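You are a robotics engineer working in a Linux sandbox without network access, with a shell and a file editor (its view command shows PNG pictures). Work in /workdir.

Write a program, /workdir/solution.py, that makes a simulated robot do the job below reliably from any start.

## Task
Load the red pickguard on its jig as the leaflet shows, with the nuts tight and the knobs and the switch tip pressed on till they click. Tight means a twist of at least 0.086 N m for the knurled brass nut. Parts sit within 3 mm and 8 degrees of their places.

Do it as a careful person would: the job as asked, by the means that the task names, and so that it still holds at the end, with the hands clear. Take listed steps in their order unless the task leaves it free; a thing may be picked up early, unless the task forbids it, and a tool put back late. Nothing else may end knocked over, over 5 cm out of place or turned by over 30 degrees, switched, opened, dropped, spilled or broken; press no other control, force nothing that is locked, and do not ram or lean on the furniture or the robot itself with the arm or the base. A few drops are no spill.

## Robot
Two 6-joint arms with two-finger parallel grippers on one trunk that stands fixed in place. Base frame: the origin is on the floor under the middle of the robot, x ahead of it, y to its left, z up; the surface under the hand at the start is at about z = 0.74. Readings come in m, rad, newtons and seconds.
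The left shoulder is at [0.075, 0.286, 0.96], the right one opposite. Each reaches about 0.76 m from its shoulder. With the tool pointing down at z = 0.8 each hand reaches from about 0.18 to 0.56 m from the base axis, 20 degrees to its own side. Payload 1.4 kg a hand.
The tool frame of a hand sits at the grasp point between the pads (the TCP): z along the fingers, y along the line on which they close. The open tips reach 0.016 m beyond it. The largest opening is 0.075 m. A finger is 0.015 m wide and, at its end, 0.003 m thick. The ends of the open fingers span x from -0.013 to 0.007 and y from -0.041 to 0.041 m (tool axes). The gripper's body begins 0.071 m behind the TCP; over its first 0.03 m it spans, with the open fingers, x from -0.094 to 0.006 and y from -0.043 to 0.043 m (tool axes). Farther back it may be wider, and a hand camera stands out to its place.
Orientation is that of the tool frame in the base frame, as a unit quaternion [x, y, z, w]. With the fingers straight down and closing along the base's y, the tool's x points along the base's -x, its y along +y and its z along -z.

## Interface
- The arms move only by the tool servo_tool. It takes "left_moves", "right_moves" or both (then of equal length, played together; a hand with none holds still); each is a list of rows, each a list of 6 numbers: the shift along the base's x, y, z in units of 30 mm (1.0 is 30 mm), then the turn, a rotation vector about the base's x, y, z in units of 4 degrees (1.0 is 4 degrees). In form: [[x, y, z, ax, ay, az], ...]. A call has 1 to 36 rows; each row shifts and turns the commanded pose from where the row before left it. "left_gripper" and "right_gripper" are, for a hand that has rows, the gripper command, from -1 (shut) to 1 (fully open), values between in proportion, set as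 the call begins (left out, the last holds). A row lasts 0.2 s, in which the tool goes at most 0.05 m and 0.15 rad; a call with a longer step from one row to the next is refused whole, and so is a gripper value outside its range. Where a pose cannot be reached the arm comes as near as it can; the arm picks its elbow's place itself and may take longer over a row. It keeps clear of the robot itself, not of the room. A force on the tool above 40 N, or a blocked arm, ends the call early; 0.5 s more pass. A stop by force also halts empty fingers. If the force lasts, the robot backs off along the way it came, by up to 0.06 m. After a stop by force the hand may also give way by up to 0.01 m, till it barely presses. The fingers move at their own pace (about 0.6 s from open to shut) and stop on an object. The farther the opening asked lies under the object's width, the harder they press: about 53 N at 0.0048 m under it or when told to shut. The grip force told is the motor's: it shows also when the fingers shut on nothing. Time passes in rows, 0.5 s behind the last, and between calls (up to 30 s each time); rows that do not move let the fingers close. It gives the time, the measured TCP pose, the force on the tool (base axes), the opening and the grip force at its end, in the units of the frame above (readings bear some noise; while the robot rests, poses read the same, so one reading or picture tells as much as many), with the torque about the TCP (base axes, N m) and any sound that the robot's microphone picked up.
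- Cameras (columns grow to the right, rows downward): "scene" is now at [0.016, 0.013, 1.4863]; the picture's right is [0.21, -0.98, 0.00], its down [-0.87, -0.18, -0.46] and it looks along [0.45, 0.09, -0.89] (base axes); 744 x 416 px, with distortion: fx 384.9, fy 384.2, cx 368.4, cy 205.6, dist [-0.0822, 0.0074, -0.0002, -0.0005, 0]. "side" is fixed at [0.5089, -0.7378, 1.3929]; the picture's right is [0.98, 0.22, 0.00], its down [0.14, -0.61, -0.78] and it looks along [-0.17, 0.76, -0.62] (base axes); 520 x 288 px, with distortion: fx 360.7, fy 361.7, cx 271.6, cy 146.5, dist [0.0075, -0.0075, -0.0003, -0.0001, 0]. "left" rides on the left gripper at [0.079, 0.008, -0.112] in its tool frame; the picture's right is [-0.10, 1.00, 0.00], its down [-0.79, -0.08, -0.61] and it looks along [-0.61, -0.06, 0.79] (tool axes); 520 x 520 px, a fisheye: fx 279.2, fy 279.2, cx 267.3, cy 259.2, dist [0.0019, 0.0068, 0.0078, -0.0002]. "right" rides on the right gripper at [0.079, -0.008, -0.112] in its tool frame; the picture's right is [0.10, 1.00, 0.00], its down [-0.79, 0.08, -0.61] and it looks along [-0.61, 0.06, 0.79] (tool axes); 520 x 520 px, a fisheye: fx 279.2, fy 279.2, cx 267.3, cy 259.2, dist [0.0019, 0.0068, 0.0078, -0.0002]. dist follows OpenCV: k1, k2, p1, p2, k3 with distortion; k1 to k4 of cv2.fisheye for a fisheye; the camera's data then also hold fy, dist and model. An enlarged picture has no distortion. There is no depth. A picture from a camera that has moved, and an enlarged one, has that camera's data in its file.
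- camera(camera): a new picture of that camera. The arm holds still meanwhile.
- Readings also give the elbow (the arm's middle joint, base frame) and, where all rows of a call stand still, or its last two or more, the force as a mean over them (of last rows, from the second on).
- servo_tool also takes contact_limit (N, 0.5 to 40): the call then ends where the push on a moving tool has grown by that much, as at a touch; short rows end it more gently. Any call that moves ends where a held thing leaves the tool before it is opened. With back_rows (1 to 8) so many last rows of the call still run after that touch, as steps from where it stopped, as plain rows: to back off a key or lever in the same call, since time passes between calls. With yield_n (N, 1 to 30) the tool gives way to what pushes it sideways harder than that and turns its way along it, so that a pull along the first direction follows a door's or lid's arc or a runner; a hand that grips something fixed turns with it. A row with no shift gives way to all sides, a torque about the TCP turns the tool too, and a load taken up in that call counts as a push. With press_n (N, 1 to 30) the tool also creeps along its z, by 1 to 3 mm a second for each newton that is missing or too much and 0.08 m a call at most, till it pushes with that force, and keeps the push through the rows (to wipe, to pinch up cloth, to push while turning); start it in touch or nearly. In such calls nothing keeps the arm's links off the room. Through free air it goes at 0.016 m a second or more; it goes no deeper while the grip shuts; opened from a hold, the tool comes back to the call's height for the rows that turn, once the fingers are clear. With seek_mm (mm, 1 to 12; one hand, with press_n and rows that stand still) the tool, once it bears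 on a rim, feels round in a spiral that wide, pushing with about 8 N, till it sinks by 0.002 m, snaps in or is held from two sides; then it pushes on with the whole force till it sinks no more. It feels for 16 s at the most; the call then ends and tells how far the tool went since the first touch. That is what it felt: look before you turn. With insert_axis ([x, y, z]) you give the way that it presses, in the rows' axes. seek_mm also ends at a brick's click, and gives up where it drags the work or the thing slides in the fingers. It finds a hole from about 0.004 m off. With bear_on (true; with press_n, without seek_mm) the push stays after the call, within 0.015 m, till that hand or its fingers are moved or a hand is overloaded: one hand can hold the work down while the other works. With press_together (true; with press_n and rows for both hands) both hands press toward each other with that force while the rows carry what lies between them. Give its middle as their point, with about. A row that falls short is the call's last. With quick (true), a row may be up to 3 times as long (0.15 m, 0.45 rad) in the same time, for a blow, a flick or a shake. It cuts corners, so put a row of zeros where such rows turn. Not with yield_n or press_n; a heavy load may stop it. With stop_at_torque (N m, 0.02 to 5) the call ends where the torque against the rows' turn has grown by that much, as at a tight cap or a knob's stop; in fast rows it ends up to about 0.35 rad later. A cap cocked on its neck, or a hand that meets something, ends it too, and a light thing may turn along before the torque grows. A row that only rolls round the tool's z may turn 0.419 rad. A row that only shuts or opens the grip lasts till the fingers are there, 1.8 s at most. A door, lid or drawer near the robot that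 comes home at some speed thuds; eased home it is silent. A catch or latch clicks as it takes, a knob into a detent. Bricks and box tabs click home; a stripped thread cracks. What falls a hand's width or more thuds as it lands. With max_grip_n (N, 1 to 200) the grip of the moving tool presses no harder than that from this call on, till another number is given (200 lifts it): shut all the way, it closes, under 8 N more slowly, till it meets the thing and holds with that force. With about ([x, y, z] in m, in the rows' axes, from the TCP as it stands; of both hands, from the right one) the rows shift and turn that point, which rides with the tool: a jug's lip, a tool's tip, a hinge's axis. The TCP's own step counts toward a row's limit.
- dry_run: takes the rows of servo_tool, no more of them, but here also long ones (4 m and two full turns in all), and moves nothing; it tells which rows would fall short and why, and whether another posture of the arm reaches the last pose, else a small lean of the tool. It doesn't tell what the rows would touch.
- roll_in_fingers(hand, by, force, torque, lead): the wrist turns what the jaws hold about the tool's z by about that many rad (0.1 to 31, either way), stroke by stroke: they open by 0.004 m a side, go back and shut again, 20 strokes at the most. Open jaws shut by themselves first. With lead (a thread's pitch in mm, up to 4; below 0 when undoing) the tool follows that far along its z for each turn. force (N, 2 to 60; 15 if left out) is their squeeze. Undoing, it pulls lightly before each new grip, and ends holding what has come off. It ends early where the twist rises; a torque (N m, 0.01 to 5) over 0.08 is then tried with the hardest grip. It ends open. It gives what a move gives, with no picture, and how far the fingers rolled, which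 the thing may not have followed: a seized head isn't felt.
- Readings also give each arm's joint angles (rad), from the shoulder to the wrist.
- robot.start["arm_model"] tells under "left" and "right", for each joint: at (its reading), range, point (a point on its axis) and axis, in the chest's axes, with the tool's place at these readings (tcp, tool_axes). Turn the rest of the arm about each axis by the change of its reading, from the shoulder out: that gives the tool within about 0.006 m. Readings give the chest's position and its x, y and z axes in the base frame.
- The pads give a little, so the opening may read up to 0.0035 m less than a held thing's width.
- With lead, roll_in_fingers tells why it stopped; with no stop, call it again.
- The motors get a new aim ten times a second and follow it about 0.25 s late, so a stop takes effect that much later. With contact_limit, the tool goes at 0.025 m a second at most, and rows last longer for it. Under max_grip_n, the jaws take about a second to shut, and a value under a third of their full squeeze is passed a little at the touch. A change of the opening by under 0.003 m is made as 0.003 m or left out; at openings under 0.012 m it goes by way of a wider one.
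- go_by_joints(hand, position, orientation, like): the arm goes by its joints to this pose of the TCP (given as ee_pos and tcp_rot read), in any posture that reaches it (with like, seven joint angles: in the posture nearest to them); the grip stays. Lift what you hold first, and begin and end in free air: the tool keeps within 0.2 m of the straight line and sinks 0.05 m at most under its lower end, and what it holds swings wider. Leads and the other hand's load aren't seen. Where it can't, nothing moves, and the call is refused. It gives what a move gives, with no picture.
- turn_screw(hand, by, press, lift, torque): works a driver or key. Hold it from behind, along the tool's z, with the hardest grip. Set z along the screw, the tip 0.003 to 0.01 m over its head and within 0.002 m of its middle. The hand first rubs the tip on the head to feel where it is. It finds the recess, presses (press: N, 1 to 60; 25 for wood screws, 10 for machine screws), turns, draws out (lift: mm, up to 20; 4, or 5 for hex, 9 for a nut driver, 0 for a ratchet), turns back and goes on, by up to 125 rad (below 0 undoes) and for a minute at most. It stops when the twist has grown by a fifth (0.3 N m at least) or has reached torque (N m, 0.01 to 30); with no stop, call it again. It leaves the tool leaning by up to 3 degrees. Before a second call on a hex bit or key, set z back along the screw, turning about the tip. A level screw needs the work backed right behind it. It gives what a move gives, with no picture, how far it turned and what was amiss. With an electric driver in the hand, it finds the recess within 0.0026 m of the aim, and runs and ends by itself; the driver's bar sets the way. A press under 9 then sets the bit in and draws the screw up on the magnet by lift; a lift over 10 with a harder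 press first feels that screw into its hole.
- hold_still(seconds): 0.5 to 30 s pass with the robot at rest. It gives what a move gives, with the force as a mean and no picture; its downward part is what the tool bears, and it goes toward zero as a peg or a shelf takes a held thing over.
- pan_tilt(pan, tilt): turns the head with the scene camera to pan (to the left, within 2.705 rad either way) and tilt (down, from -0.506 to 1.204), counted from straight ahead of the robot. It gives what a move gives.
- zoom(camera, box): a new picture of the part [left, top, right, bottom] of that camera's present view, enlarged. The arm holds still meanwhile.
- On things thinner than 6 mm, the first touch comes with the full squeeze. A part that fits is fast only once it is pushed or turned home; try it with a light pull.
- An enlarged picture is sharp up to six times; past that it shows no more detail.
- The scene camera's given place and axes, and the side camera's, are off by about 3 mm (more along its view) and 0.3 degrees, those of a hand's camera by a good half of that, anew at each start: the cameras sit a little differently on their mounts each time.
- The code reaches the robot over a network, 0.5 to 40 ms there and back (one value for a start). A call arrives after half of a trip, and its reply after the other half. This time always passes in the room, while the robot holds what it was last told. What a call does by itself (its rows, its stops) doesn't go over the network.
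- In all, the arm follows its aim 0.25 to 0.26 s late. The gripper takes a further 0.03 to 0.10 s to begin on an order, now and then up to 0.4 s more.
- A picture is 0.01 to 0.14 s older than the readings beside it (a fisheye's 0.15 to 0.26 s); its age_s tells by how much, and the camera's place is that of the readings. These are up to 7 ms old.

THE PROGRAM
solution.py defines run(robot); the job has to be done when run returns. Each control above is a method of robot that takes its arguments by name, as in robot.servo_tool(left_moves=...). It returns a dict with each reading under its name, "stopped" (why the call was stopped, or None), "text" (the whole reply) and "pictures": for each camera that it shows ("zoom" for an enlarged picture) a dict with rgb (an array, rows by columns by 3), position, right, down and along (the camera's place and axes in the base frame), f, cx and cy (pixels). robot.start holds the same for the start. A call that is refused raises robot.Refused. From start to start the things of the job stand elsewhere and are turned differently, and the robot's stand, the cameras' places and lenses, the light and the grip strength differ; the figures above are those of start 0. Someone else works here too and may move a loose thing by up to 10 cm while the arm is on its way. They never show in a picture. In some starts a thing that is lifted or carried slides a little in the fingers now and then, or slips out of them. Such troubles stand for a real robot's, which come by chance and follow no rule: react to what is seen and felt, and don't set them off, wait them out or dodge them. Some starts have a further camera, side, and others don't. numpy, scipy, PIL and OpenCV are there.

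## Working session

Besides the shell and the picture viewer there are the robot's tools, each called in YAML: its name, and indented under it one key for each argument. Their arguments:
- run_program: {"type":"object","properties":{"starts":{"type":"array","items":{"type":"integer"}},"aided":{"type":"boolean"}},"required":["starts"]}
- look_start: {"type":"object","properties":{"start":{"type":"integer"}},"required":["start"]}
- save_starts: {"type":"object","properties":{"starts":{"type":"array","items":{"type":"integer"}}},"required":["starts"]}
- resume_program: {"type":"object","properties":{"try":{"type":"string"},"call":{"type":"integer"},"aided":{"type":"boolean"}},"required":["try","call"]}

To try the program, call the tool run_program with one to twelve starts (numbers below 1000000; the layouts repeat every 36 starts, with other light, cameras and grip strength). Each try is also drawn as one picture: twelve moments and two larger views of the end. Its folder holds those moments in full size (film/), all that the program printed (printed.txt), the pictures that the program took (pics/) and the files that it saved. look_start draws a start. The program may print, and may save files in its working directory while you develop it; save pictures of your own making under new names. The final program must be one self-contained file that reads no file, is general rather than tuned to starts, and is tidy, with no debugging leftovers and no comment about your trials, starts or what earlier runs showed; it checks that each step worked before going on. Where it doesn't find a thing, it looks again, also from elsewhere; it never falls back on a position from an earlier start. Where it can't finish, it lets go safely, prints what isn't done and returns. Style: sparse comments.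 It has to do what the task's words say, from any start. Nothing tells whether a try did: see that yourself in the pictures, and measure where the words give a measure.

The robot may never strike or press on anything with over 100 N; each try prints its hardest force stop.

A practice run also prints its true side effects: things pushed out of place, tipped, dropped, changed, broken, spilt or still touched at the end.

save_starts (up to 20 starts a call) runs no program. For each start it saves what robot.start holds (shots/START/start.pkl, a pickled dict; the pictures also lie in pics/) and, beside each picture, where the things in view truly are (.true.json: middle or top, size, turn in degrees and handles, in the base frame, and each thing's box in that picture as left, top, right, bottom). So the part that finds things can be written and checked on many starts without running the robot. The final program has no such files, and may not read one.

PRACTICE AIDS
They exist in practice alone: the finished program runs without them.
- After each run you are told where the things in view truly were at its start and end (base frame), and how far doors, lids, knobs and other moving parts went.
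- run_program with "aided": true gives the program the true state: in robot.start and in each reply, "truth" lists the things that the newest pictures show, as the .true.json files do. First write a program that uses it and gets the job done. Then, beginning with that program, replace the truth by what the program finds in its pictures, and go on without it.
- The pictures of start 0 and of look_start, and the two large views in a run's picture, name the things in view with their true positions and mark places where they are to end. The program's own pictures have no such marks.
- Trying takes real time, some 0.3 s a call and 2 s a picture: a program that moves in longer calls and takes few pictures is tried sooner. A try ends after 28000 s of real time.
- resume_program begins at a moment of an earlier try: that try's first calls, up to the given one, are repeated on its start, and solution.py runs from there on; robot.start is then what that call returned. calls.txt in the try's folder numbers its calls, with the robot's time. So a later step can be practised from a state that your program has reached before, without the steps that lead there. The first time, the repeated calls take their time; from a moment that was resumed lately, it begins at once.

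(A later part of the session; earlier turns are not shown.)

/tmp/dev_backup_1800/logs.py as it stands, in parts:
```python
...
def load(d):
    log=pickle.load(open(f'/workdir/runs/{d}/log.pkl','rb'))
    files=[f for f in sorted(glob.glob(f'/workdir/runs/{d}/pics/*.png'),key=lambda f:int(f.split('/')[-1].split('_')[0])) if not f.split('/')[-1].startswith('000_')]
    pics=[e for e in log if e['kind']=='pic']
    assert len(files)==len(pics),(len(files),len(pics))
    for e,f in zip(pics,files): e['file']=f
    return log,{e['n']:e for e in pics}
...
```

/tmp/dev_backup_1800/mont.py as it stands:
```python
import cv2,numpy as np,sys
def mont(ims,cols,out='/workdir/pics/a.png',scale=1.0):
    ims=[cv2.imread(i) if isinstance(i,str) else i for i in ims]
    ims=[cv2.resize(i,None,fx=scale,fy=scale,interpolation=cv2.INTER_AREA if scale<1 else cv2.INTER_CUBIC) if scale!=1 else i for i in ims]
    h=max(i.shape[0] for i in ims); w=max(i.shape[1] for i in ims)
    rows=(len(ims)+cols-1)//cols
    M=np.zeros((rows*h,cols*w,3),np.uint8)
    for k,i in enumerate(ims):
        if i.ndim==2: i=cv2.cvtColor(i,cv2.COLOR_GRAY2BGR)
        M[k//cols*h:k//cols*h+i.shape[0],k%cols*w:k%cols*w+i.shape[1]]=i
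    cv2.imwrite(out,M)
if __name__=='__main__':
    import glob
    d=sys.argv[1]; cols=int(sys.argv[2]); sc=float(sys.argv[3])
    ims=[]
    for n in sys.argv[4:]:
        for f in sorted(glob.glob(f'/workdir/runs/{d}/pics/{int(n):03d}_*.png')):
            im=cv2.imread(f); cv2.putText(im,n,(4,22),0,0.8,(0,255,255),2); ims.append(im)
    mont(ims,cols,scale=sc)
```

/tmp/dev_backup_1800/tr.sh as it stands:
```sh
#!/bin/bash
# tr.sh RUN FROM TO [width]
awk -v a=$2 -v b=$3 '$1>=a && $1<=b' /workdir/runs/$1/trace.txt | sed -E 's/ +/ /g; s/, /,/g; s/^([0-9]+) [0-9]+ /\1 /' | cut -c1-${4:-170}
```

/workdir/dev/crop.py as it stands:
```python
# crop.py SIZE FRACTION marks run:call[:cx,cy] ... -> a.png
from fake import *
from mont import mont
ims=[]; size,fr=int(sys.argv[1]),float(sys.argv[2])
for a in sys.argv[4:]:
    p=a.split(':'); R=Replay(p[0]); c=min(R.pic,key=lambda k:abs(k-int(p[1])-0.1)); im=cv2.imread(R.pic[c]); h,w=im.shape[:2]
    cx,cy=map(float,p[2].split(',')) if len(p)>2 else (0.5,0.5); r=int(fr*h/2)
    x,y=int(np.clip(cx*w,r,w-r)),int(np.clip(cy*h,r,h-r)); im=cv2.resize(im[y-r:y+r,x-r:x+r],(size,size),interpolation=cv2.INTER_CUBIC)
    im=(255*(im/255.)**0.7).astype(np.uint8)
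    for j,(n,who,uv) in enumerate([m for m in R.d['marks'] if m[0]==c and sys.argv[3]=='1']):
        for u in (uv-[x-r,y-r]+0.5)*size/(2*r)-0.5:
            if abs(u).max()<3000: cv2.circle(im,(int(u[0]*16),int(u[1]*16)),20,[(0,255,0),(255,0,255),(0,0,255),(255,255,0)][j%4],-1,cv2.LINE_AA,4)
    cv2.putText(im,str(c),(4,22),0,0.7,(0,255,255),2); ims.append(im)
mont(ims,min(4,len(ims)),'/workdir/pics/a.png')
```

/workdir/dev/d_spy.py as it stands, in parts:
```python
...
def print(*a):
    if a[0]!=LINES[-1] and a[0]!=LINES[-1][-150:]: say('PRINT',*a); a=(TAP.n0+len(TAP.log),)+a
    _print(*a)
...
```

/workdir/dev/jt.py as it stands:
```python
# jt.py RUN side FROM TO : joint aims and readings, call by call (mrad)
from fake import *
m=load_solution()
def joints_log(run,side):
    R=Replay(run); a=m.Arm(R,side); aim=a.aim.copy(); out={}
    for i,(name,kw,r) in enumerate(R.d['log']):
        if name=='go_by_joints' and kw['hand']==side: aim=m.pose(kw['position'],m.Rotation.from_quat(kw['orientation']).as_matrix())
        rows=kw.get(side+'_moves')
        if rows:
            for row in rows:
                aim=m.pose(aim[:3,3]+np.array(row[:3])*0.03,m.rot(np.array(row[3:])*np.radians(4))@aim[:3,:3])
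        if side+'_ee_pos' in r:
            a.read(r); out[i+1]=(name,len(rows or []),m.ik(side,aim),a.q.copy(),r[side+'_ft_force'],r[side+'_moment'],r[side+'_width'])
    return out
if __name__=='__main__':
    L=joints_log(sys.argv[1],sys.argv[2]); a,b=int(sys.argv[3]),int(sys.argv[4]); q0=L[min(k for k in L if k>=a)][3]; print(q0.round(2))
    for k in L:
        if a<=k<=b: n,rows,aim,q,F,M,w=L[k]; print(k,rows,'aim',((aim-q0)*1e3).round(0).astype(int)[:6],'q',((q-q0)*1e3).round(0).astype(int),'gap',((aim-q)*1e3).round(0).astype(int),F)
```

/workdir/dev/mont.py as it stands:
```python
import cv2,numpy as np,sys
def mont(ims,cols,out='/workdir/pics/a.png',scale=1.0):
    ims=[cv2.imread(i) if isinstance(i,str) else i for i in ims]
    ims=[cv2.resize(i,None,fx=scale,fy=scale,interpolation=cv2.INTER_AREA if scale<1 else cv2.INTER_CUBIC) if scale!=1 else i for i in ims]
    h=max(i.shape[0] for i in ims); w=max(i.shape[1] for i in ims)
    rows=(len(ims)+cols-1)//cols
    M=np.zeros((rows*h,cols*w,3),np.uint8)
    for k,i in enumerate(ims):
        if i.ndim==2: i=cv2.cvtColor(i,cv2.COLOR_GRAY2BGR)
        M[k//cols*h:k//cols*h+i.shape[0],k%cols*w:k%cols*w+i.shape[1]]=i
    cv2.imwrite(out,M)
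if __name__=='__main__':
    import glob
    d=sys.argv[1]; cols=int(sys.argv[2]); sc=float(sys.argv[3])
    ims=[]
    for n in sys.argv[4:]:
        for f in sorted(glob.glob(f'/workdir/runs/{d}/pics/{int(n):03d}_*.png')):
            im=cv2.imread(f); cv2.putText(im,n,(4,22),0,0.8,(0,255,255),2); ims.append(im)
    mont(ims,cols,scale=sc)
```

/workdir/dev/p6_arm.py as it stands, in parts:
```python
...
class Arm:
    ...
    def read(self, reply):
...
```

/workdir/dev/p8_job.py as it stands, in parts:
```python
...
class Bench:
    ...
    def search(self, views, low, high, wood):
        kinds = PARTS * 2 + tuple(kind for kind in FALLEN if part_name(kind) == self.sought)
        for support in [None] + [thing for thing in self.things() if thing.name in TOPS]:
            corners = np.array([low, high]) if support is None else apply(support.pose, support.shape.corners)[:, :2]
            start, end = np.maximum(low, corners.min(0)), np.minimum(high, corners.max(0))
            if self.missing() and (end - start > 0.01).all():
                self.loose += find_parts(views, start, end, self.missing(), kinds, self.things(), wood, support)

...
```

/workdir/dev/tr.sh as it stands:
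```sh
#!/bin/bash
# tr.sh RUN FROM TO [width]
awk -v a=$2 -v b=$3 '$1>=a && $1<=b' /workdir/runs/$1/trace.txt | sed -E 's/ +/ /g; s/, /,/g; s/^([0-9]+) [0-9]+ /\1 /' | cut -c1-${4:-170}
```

View /workdir/pics/a.png

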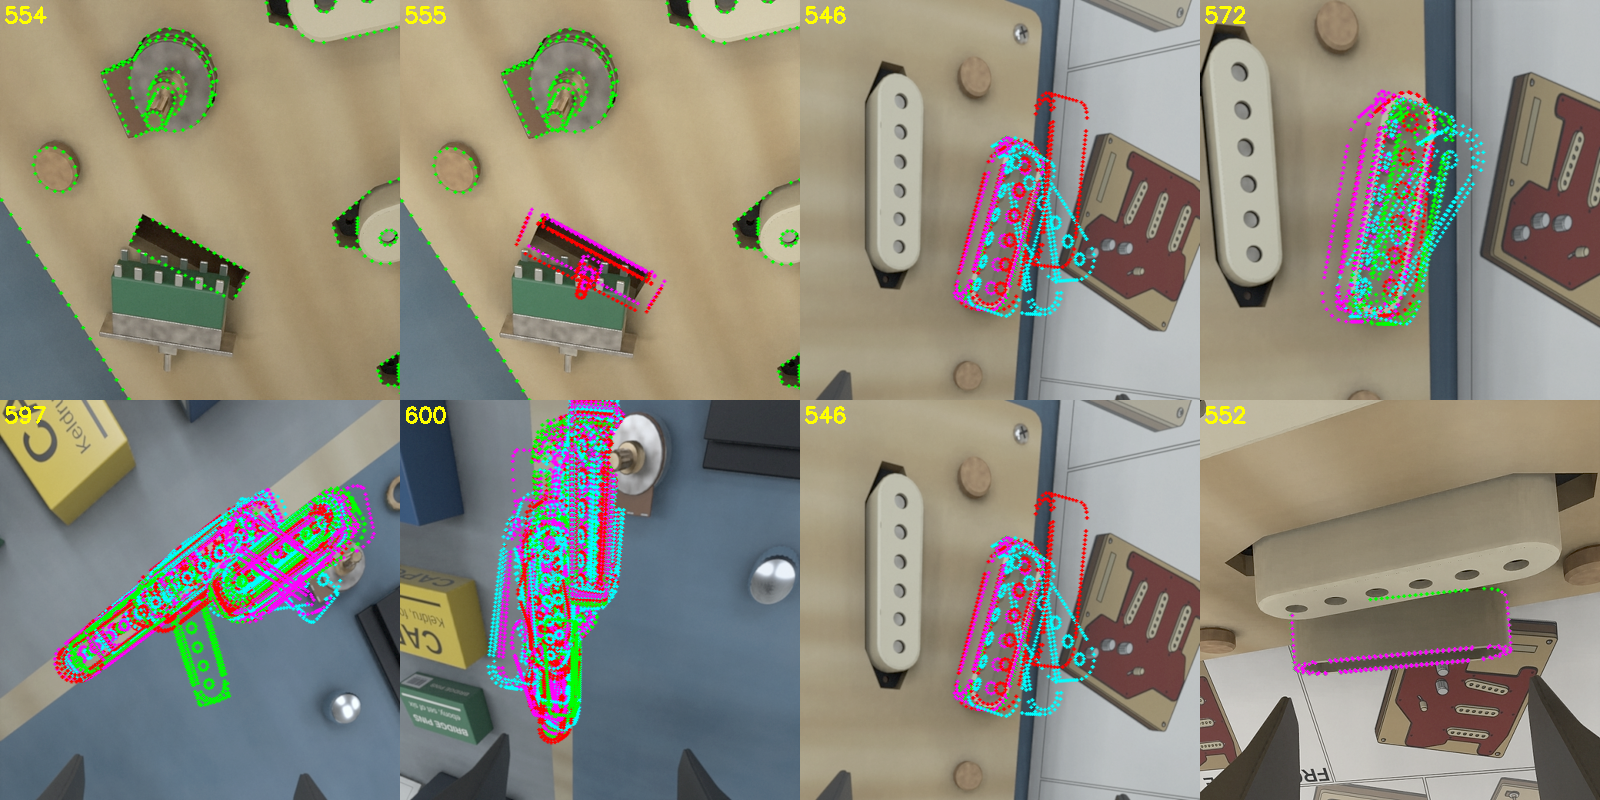

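```bash
cd /workdir/dev; cat > st4.py <<'E'
import glob,re,collections,numpy as np,sys
S=collections.defaultdict(list)
for f in sorted(sum([glob.glob('../runs/%s_*/trace.txt'%r) for r in sys.argv[1:]],[])):
    L=open(f).read().split('\n')
    for i,l in enumerate(L):
        if 'SEATED' in l:
            name=re.search(r'SEATED ([a-z ]+) \[',l).group(1); a=re.search(r'sup ([\d.]+) n (\d+) (\[.*?\])',L[i-2]); b=re.search(r'sup ([\d.]+)',L[i-1])
            if a and b and 'check_seated' in L[i-2]: S[name].append((float(a.group(1)),float(b.group(1)),int(a.group(2)),eval(a.group(3))[2],f.split('/')[2],l.split()[0]))
for k,v in S.items():
    v.sort(); print(k,len(v),'sup',np.percentile([x[0] for x in v],[0,5,25,50,95]).round(2),'refit',np.percentile([x[1] for x in v],[0,5,25,50]).round(2),'dz',np.percentile([x[3] for x in v],[0,5,50,95,100]).round(1)); print('    ',v[:2],sorted(v,key=lambda x:x[1])[:2])
E
python st4.py 038 039 040 041; cat p3_fit.py | sed -n 1,118p
```

```text
coil 102 sup [0.67 0.71 0.74 0.79 0.89] refit [0.66 0.7  0.74 0.79] dz [-0.3 -0.2  0.   0.4  0.6]
     [(0.67, 0.66, 138, 0.2, '039_start119', '133'), (0.68, 0.68, 137, -0.2, '038_start74', '92')] [(0.67, 0.66, 138, 0.2, '039_start119', '133'), (0.68, 0.68, 137, -0.2, '038_start74', '92')]
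cover 95 sup [0.59 0.66 0.74 0.77 0.84] refit [0.41 0.64 0.73 0.75] dz [-0.7 -0.2  0.2  0.8  1.3]
     [(0.59, 0.58, 111, 0.1, '038_start74', '382'), (0.63, 0.62, 111, 0.2, '041_start147', '445')] [(0.77, 0.41, 136, 0.0, '038_start78', '238'), (0.59, 0.58, 111, 0.1, '038_start74', '382')]
pot 89 sup [0.48 0.52 0.56 0.6  0.65] refit [0.44 0.52 0.56 0.58] dz [-1.4 -0.6  0.1  0.6  0.8]
     [(0.48, 0.48, 151, -0.0, '039_start75', '621'), (0.52, 0.44, 158, -0.0, '038_start72', '384')] [(0.52, 0.44, 158, -0.0, '038_start72', '384'), (0.48, 0.48, 151, -0.0, '039_start75', '621')]
switch 25 sup [0.46 0.51 0.54 0.66 0.76] refit [0.18 0.49 0.54 0.63] dz [-2.2 -1.7 -0.3  0.4  0.6]
     [(0.46, 0.18, 158, -2.2, '041_start149', '555'), (0.51, 0.5, 106, -1.4, '038_start74', '795')] [(0.46, 0.18, 158, -2.2, '041_start149', '555'), (0.52, 0.49, 156, -0.2, '041_start109', '612')]
pickguard 22 sup [0.33 0.59 0.66 0.71 0.76] refit [0.41 0.47 0.55 0.64] dz [-0.8 -0.2  0.4  0.7  1.6]
     [(0.33, 0.41, 319, 0.5, '041_start152', '738'), (0.59, 0.5, 240, -0.8, '041_start109', '690')] [(0.33, 0.41, 319, 0.5, '041_start152', '738'), (0.71, 0.47, 316, 1.6, '041_start149', '617')]
nut 64 sup [0.4  0.43 0.53 0.56 0.61] refit [0.38 0.41 0.52 0.55] dz [-0.5  0.1  1.   1.6  2.4]
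     [(0.4, 0.4, 52, 0.5, '038_start43', '615'), (0.41, 0.38, 59, 0.9, '038_start84', '1541')] [(0.41, 0.38, 59, 0.9, '038_start84', '1541'), (0.4, 0.4, 52, 0.5, '038_start43', '615')]
knob 63 sup [0.51 0.53 0.6  0.63 0.69] refit [0.34 0.46 0.59 0.62] dz [-1.8 -1.1 -0.2  0.9  1.2]
     [(0.51, 0.5, 100, 0.3, '038_start40', '1121'), (0.53, 0.38, 100, -1.1, '038_start78', '1187')] [(0.66, 0.34, 100, 0.3, '041_start146', '1805'), (0.53, 0.38, 100, -1.1, '038_start78', '1187')]
switch tip 19 sup [0.52 0.53 0.67 0.76 0.85] refit [0.18 0.36 0.49 0.66] dz [-1.  -0.2  1.2  1.9  1.9]
     [(0.52, 0.48, 40, 1.0, '038_start46', '2102'), (0.53, 0.5, 42, -1.0, '038_start87', '1598')] [(0.6, 0.18, 40, -0.1, '041_start146', '2197'), (0.72, 0.38, 38, 0.9, '039_start119', '1460')]


def tones(view, blur):
    """Smoothed brightness and two colour differences, on a scale where equal ratios count alike."""
    cache = view.__dict__.setdefault("tones", {})
    if blur not in cache:
        image = np.log(cv2.GaussianBlur(view.rgb.astype(np.float32), (0, 0), blur) + 25)
        mix = np.array([[0.33, 0.42, 0.25], [0.8, 0, -0.8], [0.5, -1.0, 0.5]], np.float32)
        cache[blur] = cv2.transform(image, mix)
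    return cache[blur]


def image_edges(view, C, samples):
    """Pixels and inward image normals of edge samples whose frame lies at C in the camera's."""
    uv = view.pixels(apply(C, samples[:, :3]))
    along = view.pixels(apply(C, samples[:, :3] + 1e-4 * samples[:, 3:6])) - uv
    along /= np.maximum(np.linalg.norm(along, axis=1, keepdims=True), 1e-9)
    return uv, np.c_[along[:, 1], -along[:, 0]]


def contrast(gradient, polarity):
    plain = np.sqrt((gradient ** 2).sum(-1))
    return np.where(polarity == 0, plain, np.maximum(gradient[..., 0] * polarity, 0))


def find_edges(view, uv, normal, polarity, reach):
    """How far along each normal the best edge lies, and its strength from 0 to 1."""
    step = max(1.0, reach / 10)
    blur = 0.7 if step < 1.3 else 1.5 if step < 2.6 else 3.0
    offsets = np.arange(-np.ceil(reach / step) - 2, np.ceil(reach / step) + 3) * step
    line = uv[:, None] + normal[:, None] * offsets[:, None]
    side = normal[:, None, ::-1] * [1.2, -1.2] * step
    profile = sum(view.sample(line + k * side, tones(view, blur)) for k in (-1, 0, 1)) / 3
    response = contrast(profile[:, 2:] - profile[:, :-2], polarity[:, None])
    left, middle, right = response[:, :-2], response[:, 1:-1], response[:, 2:]
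    strength = middle / (middle + 0.08)
    merit = strength * np.exp(-0.7 * (offsets[2:-2] / reach) ** 2) * ((middle >= left) & (middle > right))
    rows, best = np.arange(len(uv)), merit.argmax(1)
    a, b, c = left[rows, best], middle[rows, best], right[rows, best]
    fraction = np.clip(0.5 * (a - c) / np.minimum(a - 2 * b + c, -1e-6), -0.5, 0.5)
    return offsets[2:-2][best] + fraction * step, strength[rows, best] * (merit[rows, best] > 0)


def nudge(x):
    return pose(x[:3], rot(x[3:]))


def difference(A, B):
    """The small motion, in A's axes, that leads from A to B."""
    D = inv(A) @ B
    return np.r_[D[:3, 3], rotvec(D[:3, :3])]


Fit = namedtuple("Fit", "pose support count info")


def fit_pose(views, edges, start, prior, sigma, reaches=(10, 6, 4, 2.5, 2.5), scatter=3.0):
    """Moves a pose till its edges lie on those in the pictures, held near prior by sigma.

    edges(view, pose) gives the samples that can be seen; sigma is in the prior's axes."""
    T = start
    stiffness = np.diag(1 / np.array(sigma, float) ** 2) if np.ndim(sigma) == 1 else sigma
    support, count, info = 0.0, 0, np.zeros((6, 6))
    for reach in reaches:
        found = []
        for view in views:
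            samples = edges(view, T)
            uv, normal = image_edges(view, inv(view.T) @ T, samples)
            keep = view.inside(uv, 3)
            if keep.sum() > 3:
                samples, uv, normal = samples[keep], uv[keep], normal[keep]
                offset, strength = find_edges(view, uv, normal, samples[:, 6], reach)
                C = inv(view.T) @ T
                slopes = [((view.pixels(apply(C @ nudge(d), samples[:, :3])) - uv) * normal).sum(1) / 1e-5
                          for d in np.eye(6) * 1e-5]
                found.append(np.column_stack([offset, strength] + slopes))
        if not found:
            break
        found = np.vstack(found)
        offset, strength, J = found[:, 0], found[:, 1], found[:, 2:]
        pull, x = difference(T, prior), np.zeros(6)
        for width in reach * np.array([1.0, 0.6, 0.4, 0.3, 0.25, 0.25]):
            weight = strength ** 2 / (1 + ((offset - J @ x) / width) ** 2) ** 2 / (scatter * reach * 0.15) ** 2
            info = (J * weight[:, None]).T @ J
            x = np.linalg.solve(info + stiffness, J.T @ (weight * offset) + stiffness @ pull)
        T = T @ nudge(x)
        fair = np.maximum(1.0, 0.00025 * np.linalg.norm(J[:, :3], axis=1))
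        support, count = float(np.mean(strength * np.exp(-0.5 * ((offset - J @ x) / fair) ** 2))), len(found)
    return Fit(T, support, count, info)


def edge_maps(view, cell):
    """Coarse maps of edge strength for 16 directions: unsigned ones, then signed ones."""
    cache = view.__dict__.setdefault("maps", {})
    if cell not in cache:
        small = cv2.resize(tones(view, 0.7), None, fx=1 / cell, fy=1 / cell, interpolation=cv2.INTER_AREA)
        gx, gy = (cv2.Sobel(small, cv2.CV_32F, *d, scale=0.25) for d in ((1, 0), (0, 1)))
        along = [gx * np.cos(a) + gy * np.sin(a) for a in np.arange(16) * PI / 8]
        plain = [np.sqrt((g ** 2).sum(-1)) for g in along[:8]]
        maps = [plain[i] - 0.7 * plain[(i + 4) % 8] for i in range(8)] * 2
        maps += [g[..., 0] - 0.7 * np.abs(along[(i + 4) % 16][..., 0]) for i, g in enumerate(along)]
        maps = np.maximum(np.array(maps, np.float32), 0)
        cache[cell] = maps / (maps + 0.1)
    return cache[cell]


def shift_scores(view, T, samples, cell, span):
    """How well the edges match when their image is shifted by up to span cells."""
    uv, normal = image_edges(view, inv(view.T) @ T, samples)
    maps = edge_maps(view, cell)
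    layer = np.round(np.arctan2(normal[:, 1], normal[:, 0]) * 8 / PI + 8 * (samples[:, 6] < 0)).astype(int) % 16
    layer += 16 * (samples[:, 6] != 0)
    total, size = np.zeros((2 * span + 1,) * 2, np.float32), 2 * span + 1
    for k, (u, v) in zip(layer, np.round((uv + 0.5) / cell - 0.5).astype(int) - span):
        u0, v0 = max(u, 0), max(v, 0)
        patch = maps[k, v0:max(v + size, 0), u0:max(u + size, 0)]
        total[v0 - v:v0 - v + patch.shape[0], u0 - u:u0 - u + patch.shape[1]] += patch
    return total / max(len(samples), 1)
```

```bash
cd /workdir/dev; ./tr.sh 041_start117 301 380 200 | grep -v "fit match\|fit rate\|find_large\|survey\|look_round" | head -40; python jt.py 041_start117 right 301 309 | cut -c1-200; python crop.py 500 1.0 0 041_start117:301 041_start117:303 041_start117:329 041_start117:333
```

```text
301 at_rest (0) cover [602.0,-396.5,748.0] tilt 0 sup 0.82
301 inspect (3) cover [602.0,-396.5,739.0] 1
301 PICK cover right [602.0,-396.5,739.0] w 70.4 lean 42 final
305 FAILED Failed('the right arm was stopped')
305 PRINT Trouble: the right arm was stopped
308 grip (1) 74.6
309 ! servo_tool stopped in row 7 (right hand): the arm was blocked (hand on something outside); the commanded pose is now the measured one
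309 PRINT Trouble: the right arm was stopped
312 grip (1) 74.6
313 move (1) [0.5,0.3,-9.3] [0.1,-0.4,0.1]
323 find_guard (0) [([517.4,223.0,761.0],[-0.0,0.1,9.3])]
323 STEP 4 cover
327 at_rest (0) cover [598.2,-400.1,747.8] tilt 0 sup 0.81
327 inspect (4) cover [598.2,-400.1,738.8] 1
327 PICK cover right [598.2,-400.1,738.8] w 70.4 lean 42 final
331 move (1) [2.8,0.5,0.1] [-0.0,-0.7,0.1]
335 settle (4) err 0.4 at [0.1,0.4,-0.6] [0.0,-0.1,0.1]
343 settle (6) err 5.3 at [5.3,0.0,6.9] [-0.3,-0.9,-0.0]
344 move (1) [1.1,-1.3,7.7] [-0.6,0.0,0.3]
350 settle (6) err 1.7 at [1.7,0.2,2.2] [-0.4,0.2,0.5]
351 move (1) [-0.7,0.3,0.8] [0.1,0.4,0.1]
351 settle (0) err 0.7 at [-0.7,0.3,0.8] [0.1,0.4,0.1]
355 settle (2) err 0.3 at [0.3,-0.0,0.3] [-0.3,-0.2,-0.6]
356 move (1) [-1.4,1.2,-4.5] [0.2,0.4,0.1]
362 settle (6) err 3.5 at [3.5,0.2,4.3] [-0.1,-0.8,-0.0]
363 move (1) [-0.3,0.7,4.3] [0.0,0.0,0.0]
365 settle (2) err 0.5 at [-0.4,0.2,-0.8] [-0.2,0.2,0.0]
373 settle (6) err 4.5 at [4.5,-0.3,4.3] [-0.3,-1.4,-0.2]
374 move (1) [3.2,-0.6,7.8] [-0.4,-0.6,0.2]
380 settle (6) err 1.8 at [0.2,-1.8,7.7] [-0.9,0.4,0.2]
380 FAILED Failed("the fingers don't get round the cover")
380 PRINT Trouble: the fingers don't get round the cover
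[ 0.1  1.   1.   1.  -0.3  1.6]
302 0 aim [-2 -2 -1 -4  1  1] q [0 0 0 0 0 0] gap [-2 -2 -1 -4  1  1] [-2.4, 0.9, -0.1]
303 35 aim [ -118   318  -469   223  -432 -3131] q [ -117   310  -470   224  -424 -3124] gap [-1  8  1 -1 -9 -7] [-2.0, 0.1, 0.1]
305 3 aim [ -115   413  -613   270  -422 -3131] q [ -115   364  -586   218  -422 -3127] gap [ -1  50 -27  52   0  -4] [-1.4, -0.1, 1.8]
306 0 aim [ -115   360  -587   218  -421 -3126] q [ -114   382  -562   214  -423 -3126] gap [ -1 -22 -25   4   2   0] [2.6, 0.0, 0.0]
307 1 aim [ -115   378  -562   213  -422 -3126] q [ -115   385  -559   215  -422 -3128] gap [-1 -7 -4 -2 -1  2] [1.7, -0.3, 0.1]
308 1 aim [ -115   378  -562   213  -422 -3126] q [ -115   387  -556   214  -421 -3128] gap [ 0 -9 -6 -1 -1  2] [2.2, 0.2, -0.3]
309 7 aim [ -116   422  -721   352  -421 -3126] q [ -111   355  -484   262  -454 -3136] gap [  -5   67 -237   90   32   10] [3.5, 0.5, -1.6]
```

View /workdir/pics/a.png

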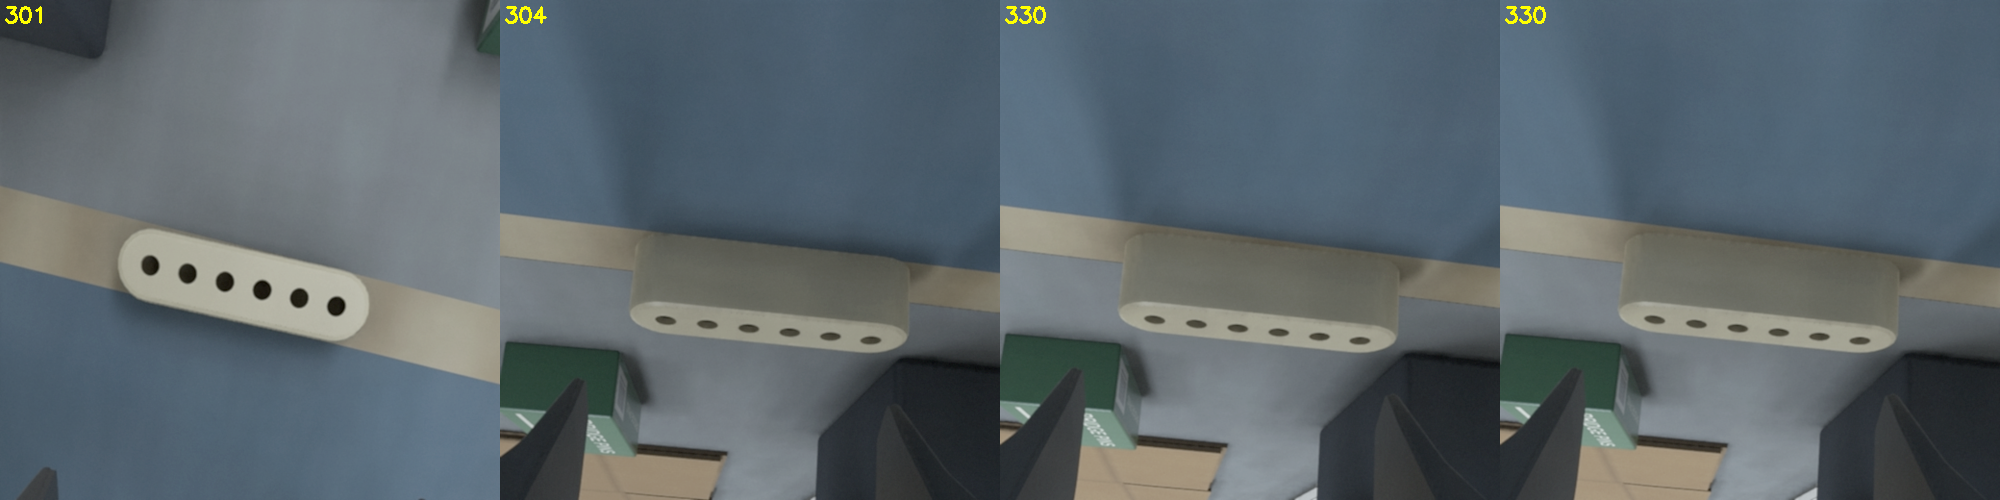

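```bash
cd /workdir/dev; cat > st5.py <<'E'
import glob,re,pickle,numpy as np,sys
rows=[]
for f in sorted(sum([glob.glob('../runs/%s_*/trace.txt'%r) for r in sys.argv[1:]],[])):
    L=open(f).read().split('\n'); d=pickle.load(open(f.replace('trace.txt','log.pkl'),'rb')); log,n0=d['log'],d['n0']
    for i,l in enumerate(L):
        if ' PICK ' in l:
            c=int(l.split()[0]); side='left' if ' left ' in l else 'right'; out='?'
            for k in L[i+1:]:
                if 'FAILED' in k: out=k.split('FAILED')[1][9:45]; break
                if 'see_held' in k or 'descend' in k: out='ok'; break
                if ' PICK ' in k: out='replan'; break
            e=int(k.split()[0]); q=[r[side+'_joint angles'] for n,kw,r in log[c-n0+2:e-n0] if side+'_joint angles' in r]
            if q: rows.append((min(x[3] for x in q[-6:]),e-c,out,f.split('/')[2],c,re.sub(r' +',' ',l.split('PICK')[1])[:75]))
rows.sort()
for r in rows[:22]: print(*r)
print(len(rows)); import collections; print(collections.Counter(r[2] for r in rows))
for r in rows:
    if r[2] not in('ok',) and r[0]>rows[21][0] and 'switch [' not in r[5] and 'switch l' not in r[5] and 'switch r' not in r[5]: print(*r)
E
python st5.py 038 039 041
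```

```text
0.449 4 the right arm was stopped') 041_start117 301  cover right [602.0, -396.5, 739.0] w 70.4 lean 42 final
0.464 23 ok 039_start80 217  coil right [721.1, -222.8, 739.7] w 14.0 lean 50 final
0.485 4 the right arm was stopped') 039_start81 233  cover right [600.8, -392.0, 740.0] w 70.4 lean 42 final
0.487 19 the right arm was stopped') 038_start45 228  cover right [612.8, -395.4, 740.0] w 70.4 lean 42 final
0.539 7 the left arm was stopped') 041_start117 572  lying lying cover left [648.6, 4.0, 770.1] w 70.4 lean 50 via [330.7, 142.
0.541 7 the left arm was stopped') 041_start117 546  lying lying cover left [648.4, 2.5, 769.2] w 70.4 lean 50 via [330.7, 142.
0.567 25 ok 041_start146 366  cover right [689.0, -119.8, 740.6] w 70.4 lean 50 via [424.1, -33.3]
0.668 15 ok 039_start88 114  coil left [451.7, -39.3, 740.0] w 65.6 lean 12 final
0.686 53 the fingers don't get round the cove 041_start117 327  cover right [598.2, -400.1, 738.8] w 70.4 lean 42 final
0.737 19 ok 041_start125 228  coil right [673.6, -93.4, 740.8] w 65.6 lean 42 via [498.1, -62.4]
0.75 26 ok 041_start117 398  cover right [596.1, -401.2, 738.9] w 70.4 lean 50 final
0.766 19 ok 041_start122 112  coil left [423.9, -53.1, 769.9] w 14.0 lean 12 final
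0.78 15 ok 041_start125 1298  nut right [689.7, -39.4, 740.0] w 15.0 lean 50 via [518.1, -102.4]
0.782 14 ok 041_start149 314  cover left [466.5, -107.0, 740.0] w 18.4 lean 42 final
0.785 17 ok 041_start117 494  cover right [543.5, -402.4, 739.3] w 18.4 lean -22 final
0.791 24 ok 038_start87 174  coil right [653.8, -178.5, 740.0] w 65.6 lean 32 final
0.798 50 ok 039_start89 176  coil left [651.2, -31.4, 740.3] w 65.6 lean 50 via [332.9, 416.4]
0.801 11 ok 039_start77 281  cover left [473.5, -112.9, 740.0] w 18.4 lean 42 final
0.81 17 ok 041_start117 157  coil right [595.9, -205.7, 740.0] w 14.0 lean 32 final
0.812 15 ok 039_start77 243  cover left [360.3, -180.0, 740.0] w 18.4 lean -22 final
0.812 18 ok 038_start74 331  cover right [687.4, -109.6, 741.3] w 70.4 lean 55 via [422.5, -26.0]
0.813 15 ok 041_start152 294  cover right [555.0, -184.8, 740.0] w 18.4 lean -12 via [280.9, -30.2]
705
Counter({'ok': 651, 'the fingers did not close on the swi': 14, "the left arm was stopped')": 8, 'the fingers did not close on the pic': 7, 'the fingers did not close on the nut': 5, "the right arm was stopped')": 4, "the switch is not where it was')": 2, "the cover is not where it was')": 2, "the nut is not where it was')": 2, 'the fingers did not close on the kno': 2, "the fingers don't get round the cove": 1, 'the fingers did not close on the coi': 1, "the coil is not where it was')": 1, "the pot is not where it was')": 1, "the fingers don't get round the swit": 1, 'replan': 1, "the knob is not where it was')": 1, "the switch tip is not where it was')": 1})
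0.864 11 the left arm was stopped') 039_start86 74  coil left [315.7, -176.2, 740.0] w 14.0 lean 22 final
0.888 18 the fingers did not close on the coi 039_start80 182  coil right [701.7, -217.4, 740.0] w 21.0 lean 42 via [377.0, -84.0]
0.89 4 the cover is not where it was') 041_start117 274  cover right [602.0, 13.6, 766.0] w 18.4 lean 42 via [450.7, -368.0]
0.983 6 the coil is not where it was') 041_start117 186  coil left [481.8, 14.5, 771.8] w 14.0 lean -22 final
0.986 10 the fingers did not close on the nut 039_start81 1202  nut right [485.4, -55.3, 785.7] w 15.0 lean -0 final
1.014 5 the pot is not where it was') 039_start77 393  pot right [490.4, -44.0, 740.0] w 9.5 lean -0 final
1.059 16 the left arm was stopped') 039_start89 74  coil left [576.4, -42.9, 740.0] w 14.0 lean 42 via [332.9, 416.4]
1.119 9 the fingers did not close on the swi 038_start78 1305  lying switch tip right [252.3, 121.3, 740.7] w 11.8 lean 22 via [328.8, -2
1.185 17 the left arm was stopped') 038_start78 56  coil left [465.7, -118.3, 740.0] w 65.6 lean 32 final
1.196 9 the fingers did not close on the nut 039_start81 905  nut right [481.9, -53.7, 786.5] w 15.0 lean -0 final
1.222 5 the cover is not where it was') 039_start88 233  cover right [523.2, -289.6, 740.0] w 18.4 lean -0 via [379.5, -118.2]
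1.26 9 the fingers did not close on the swi 038_start78 1280  lying switch tip right [256.2, 117.6, 743.0] w 18.5 lean 22 via [338.8, -1
1.433 5 replan 039_start81 388  pot right [324.6, 2.7, 740.0] w 9.5 lean -0 final
1.504 6 the knob is not where it was') 041_start146 1422  knob right [452.3, -87.1, 740.4] w 19.0 lean -30 final
1.504 12 the fingers did not close on the pic 038_start74 795  pickguard left [461.4, 425.3, 760.8] w 25.5 lean -0 final
1.552 8 the switch tip is not where it was') 041_start125 1718  lying switch tip left [305.7, 179.0, 740.2] w 11.8 lean -22 final
1.581 4 the nut is not where it was') 041_start109 1102  nut right [448.1, -145.9, 740.0] w 15.0 lean -0 final
1.763 6 the fingers did not close on the pic 038_start74 911  pickguard left [478.0, 182.5, 796.4] w 25.5 lean 12 final
1.831 10 the fingers did not close on the pic 038_start74 822  pickguard left [464.6, 448.6, 761.0] w 25.5 lean 12 final
1.843 9 the left arm was stopped') 038_start40 477  nut left [290.2, 49.5, 740.0] w 15.0 lean -0 final
2.154 15 the left arm was stopped') 039_start89 956  coil left [332.1, 415.8, 738.5] w 65.6 lean 32 final
2.169 16 the fingers did not close on the pic 039_start73 557  pickguard left [357.5, 266.0, 761.5] w 25.5 lean -22 final
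2.272 5 the nut is not where it was') 041_start144 906  lying nut left [241.1, -18.5, 777.3] w 15.0 lean 42 final
2.328 8 the fingers did not close on the kno 041_start146 1524  knob left [279.0, 335.6, 741.7] w 19.0 lean -12 final
2.354 9 the fingers did not close on the kno 041_start146 1496  knob left [279.8, 337.2, 741.3] w 19.0 lean -0 final
2.363 10 the fingers did not close on the pic 039_start73 652  pickguard left [342.1, 284.0, 761.6] w 25.5 lean -12 final
2.417 13 the fingers did not close on the nut 038_start84 1281  nut right [305.5, -260.2, 740.0] w 15.0 lean -0 final
2.536 13 the fingers did not close on the pic 039_start73 621  pickguard left [342.6, 283.6, 761.6] w 25.5 lean -0 final
2.538 12 the fingers did not close on the pic 039_start73 591  pickguard left [348.6, 279.8, 761.5] w 25.5 lean -0 final
2.637 12 the fingers did not close on the nut 039_start86 768  nut left [223.8, 42.2, 740.0] w 15.0 lean 50 final
2.646 8 the fingers did not close on the nut 039_start86 522  nut left [223.1, 50.8, 740.0] w 15.0 lean 50 final
```

```bash
cd /workdir/dev; python - <<'E'
import glob,pickle
for f in sorted(glob.glob('../runs/03[689]_*/trace.txt')+glob.glob('../runs/041_*/trace.txt')):
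    L=open(f).read().split('\n'); last=-9
    if not any(' bear ' in l for l in L): continue
    d=pickle.load(open(f.replace('trace.txt','log.pkl'),'rb')); log,n0=d['log'],d['n0']
    for l in L:
        if ' bear ' in l:
            c=int(l.split()[0])
            if c>last+1:
                n,kw,r=log[c-n0-1]; side='left' if 'left_moves' in kw else 'right'; print(f.split('/')[2],c,r[side+'_joint angles'][3],' '.join(l.split()[4:8]))
            last=c
E
```

```text
036_start38 247 0.576 3.0 [774.5, -92.4, 751.8]
036_start42 1212 1.285 0.0 [259.4, 105.7, 743.7]
036_start42 1224 2.053 0.0 [259.3, 41.7, 745.2]
036_start51 284 0.686 0.0 [750.0, -347.0, 759.9]
036_start53 211 0.466 3.0 [778.9, -55.3, 760.0]
036_start53 224 0.735 3.0 [763.0, -119.4, 760.4]
036_start53 1482 0.929 3.0 [708.8, -31.4, 743.8]
038_start39 575 0.829 0.0 [622.8, 286.2, 745.4]
038_start39 786 0.824 0.0 [624.3, 286.2, 754.0]
038_start74 323 0.759 3.0 [762.5, -98.4, 754.1]
038_start74 937 1.234 3.0 [641.7, 148.3, 755.1]
038_start78 1244 1.009 0.0 [265.0, 110.7, 741.8]
038_start78 1254 1.684 0.0 [265.7, 57.6, 742.9]
038_start78 1263 1.258 0.0 [268.1, 115.2, 744.3]
038_start78 1273 1.85 0.0 [267.5, 50.5, 746.6]
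038_start87 309 0.974 3.0 [736.7, -344.5, 756.3]
039_start110 298 0.602 3.0 [767.2, -93.4, 751.8]
039_start86 990 1.836 3.0 [211.5, 14.4, 742.9]
041_start117 539 1.14 0.0 [650.4, -59.0, 781.6]
041_start122 814 2.388 0.0 [314.9, -196.2, 740.8]
041_start122 828 2.145 0.0 [316.2, -188.8, 741.1]
041_start125 206 0.483 3.0 [776.3, -56.3, 755.6]
041_start125 218 0.702 3.0 [754.4, -65.5, 757.6]
041_start144 947 1.103 3.0 [191.2, -50.8, 741.7]
041_start146 357 0.785 3.0 [764.7, -106.9, 754.0]
041_start147 380 1.691 0.0 [429.8, 168.7, 755.9]
041_start147 391 2.21 3.0 [429.2, 121.3, 770.4]
041_start147 623 1.379 3.0 [469.3, -30.9, 771.5]
041_start147 735 2.065 0.0 [366.7, -212.0, 750.0]
```

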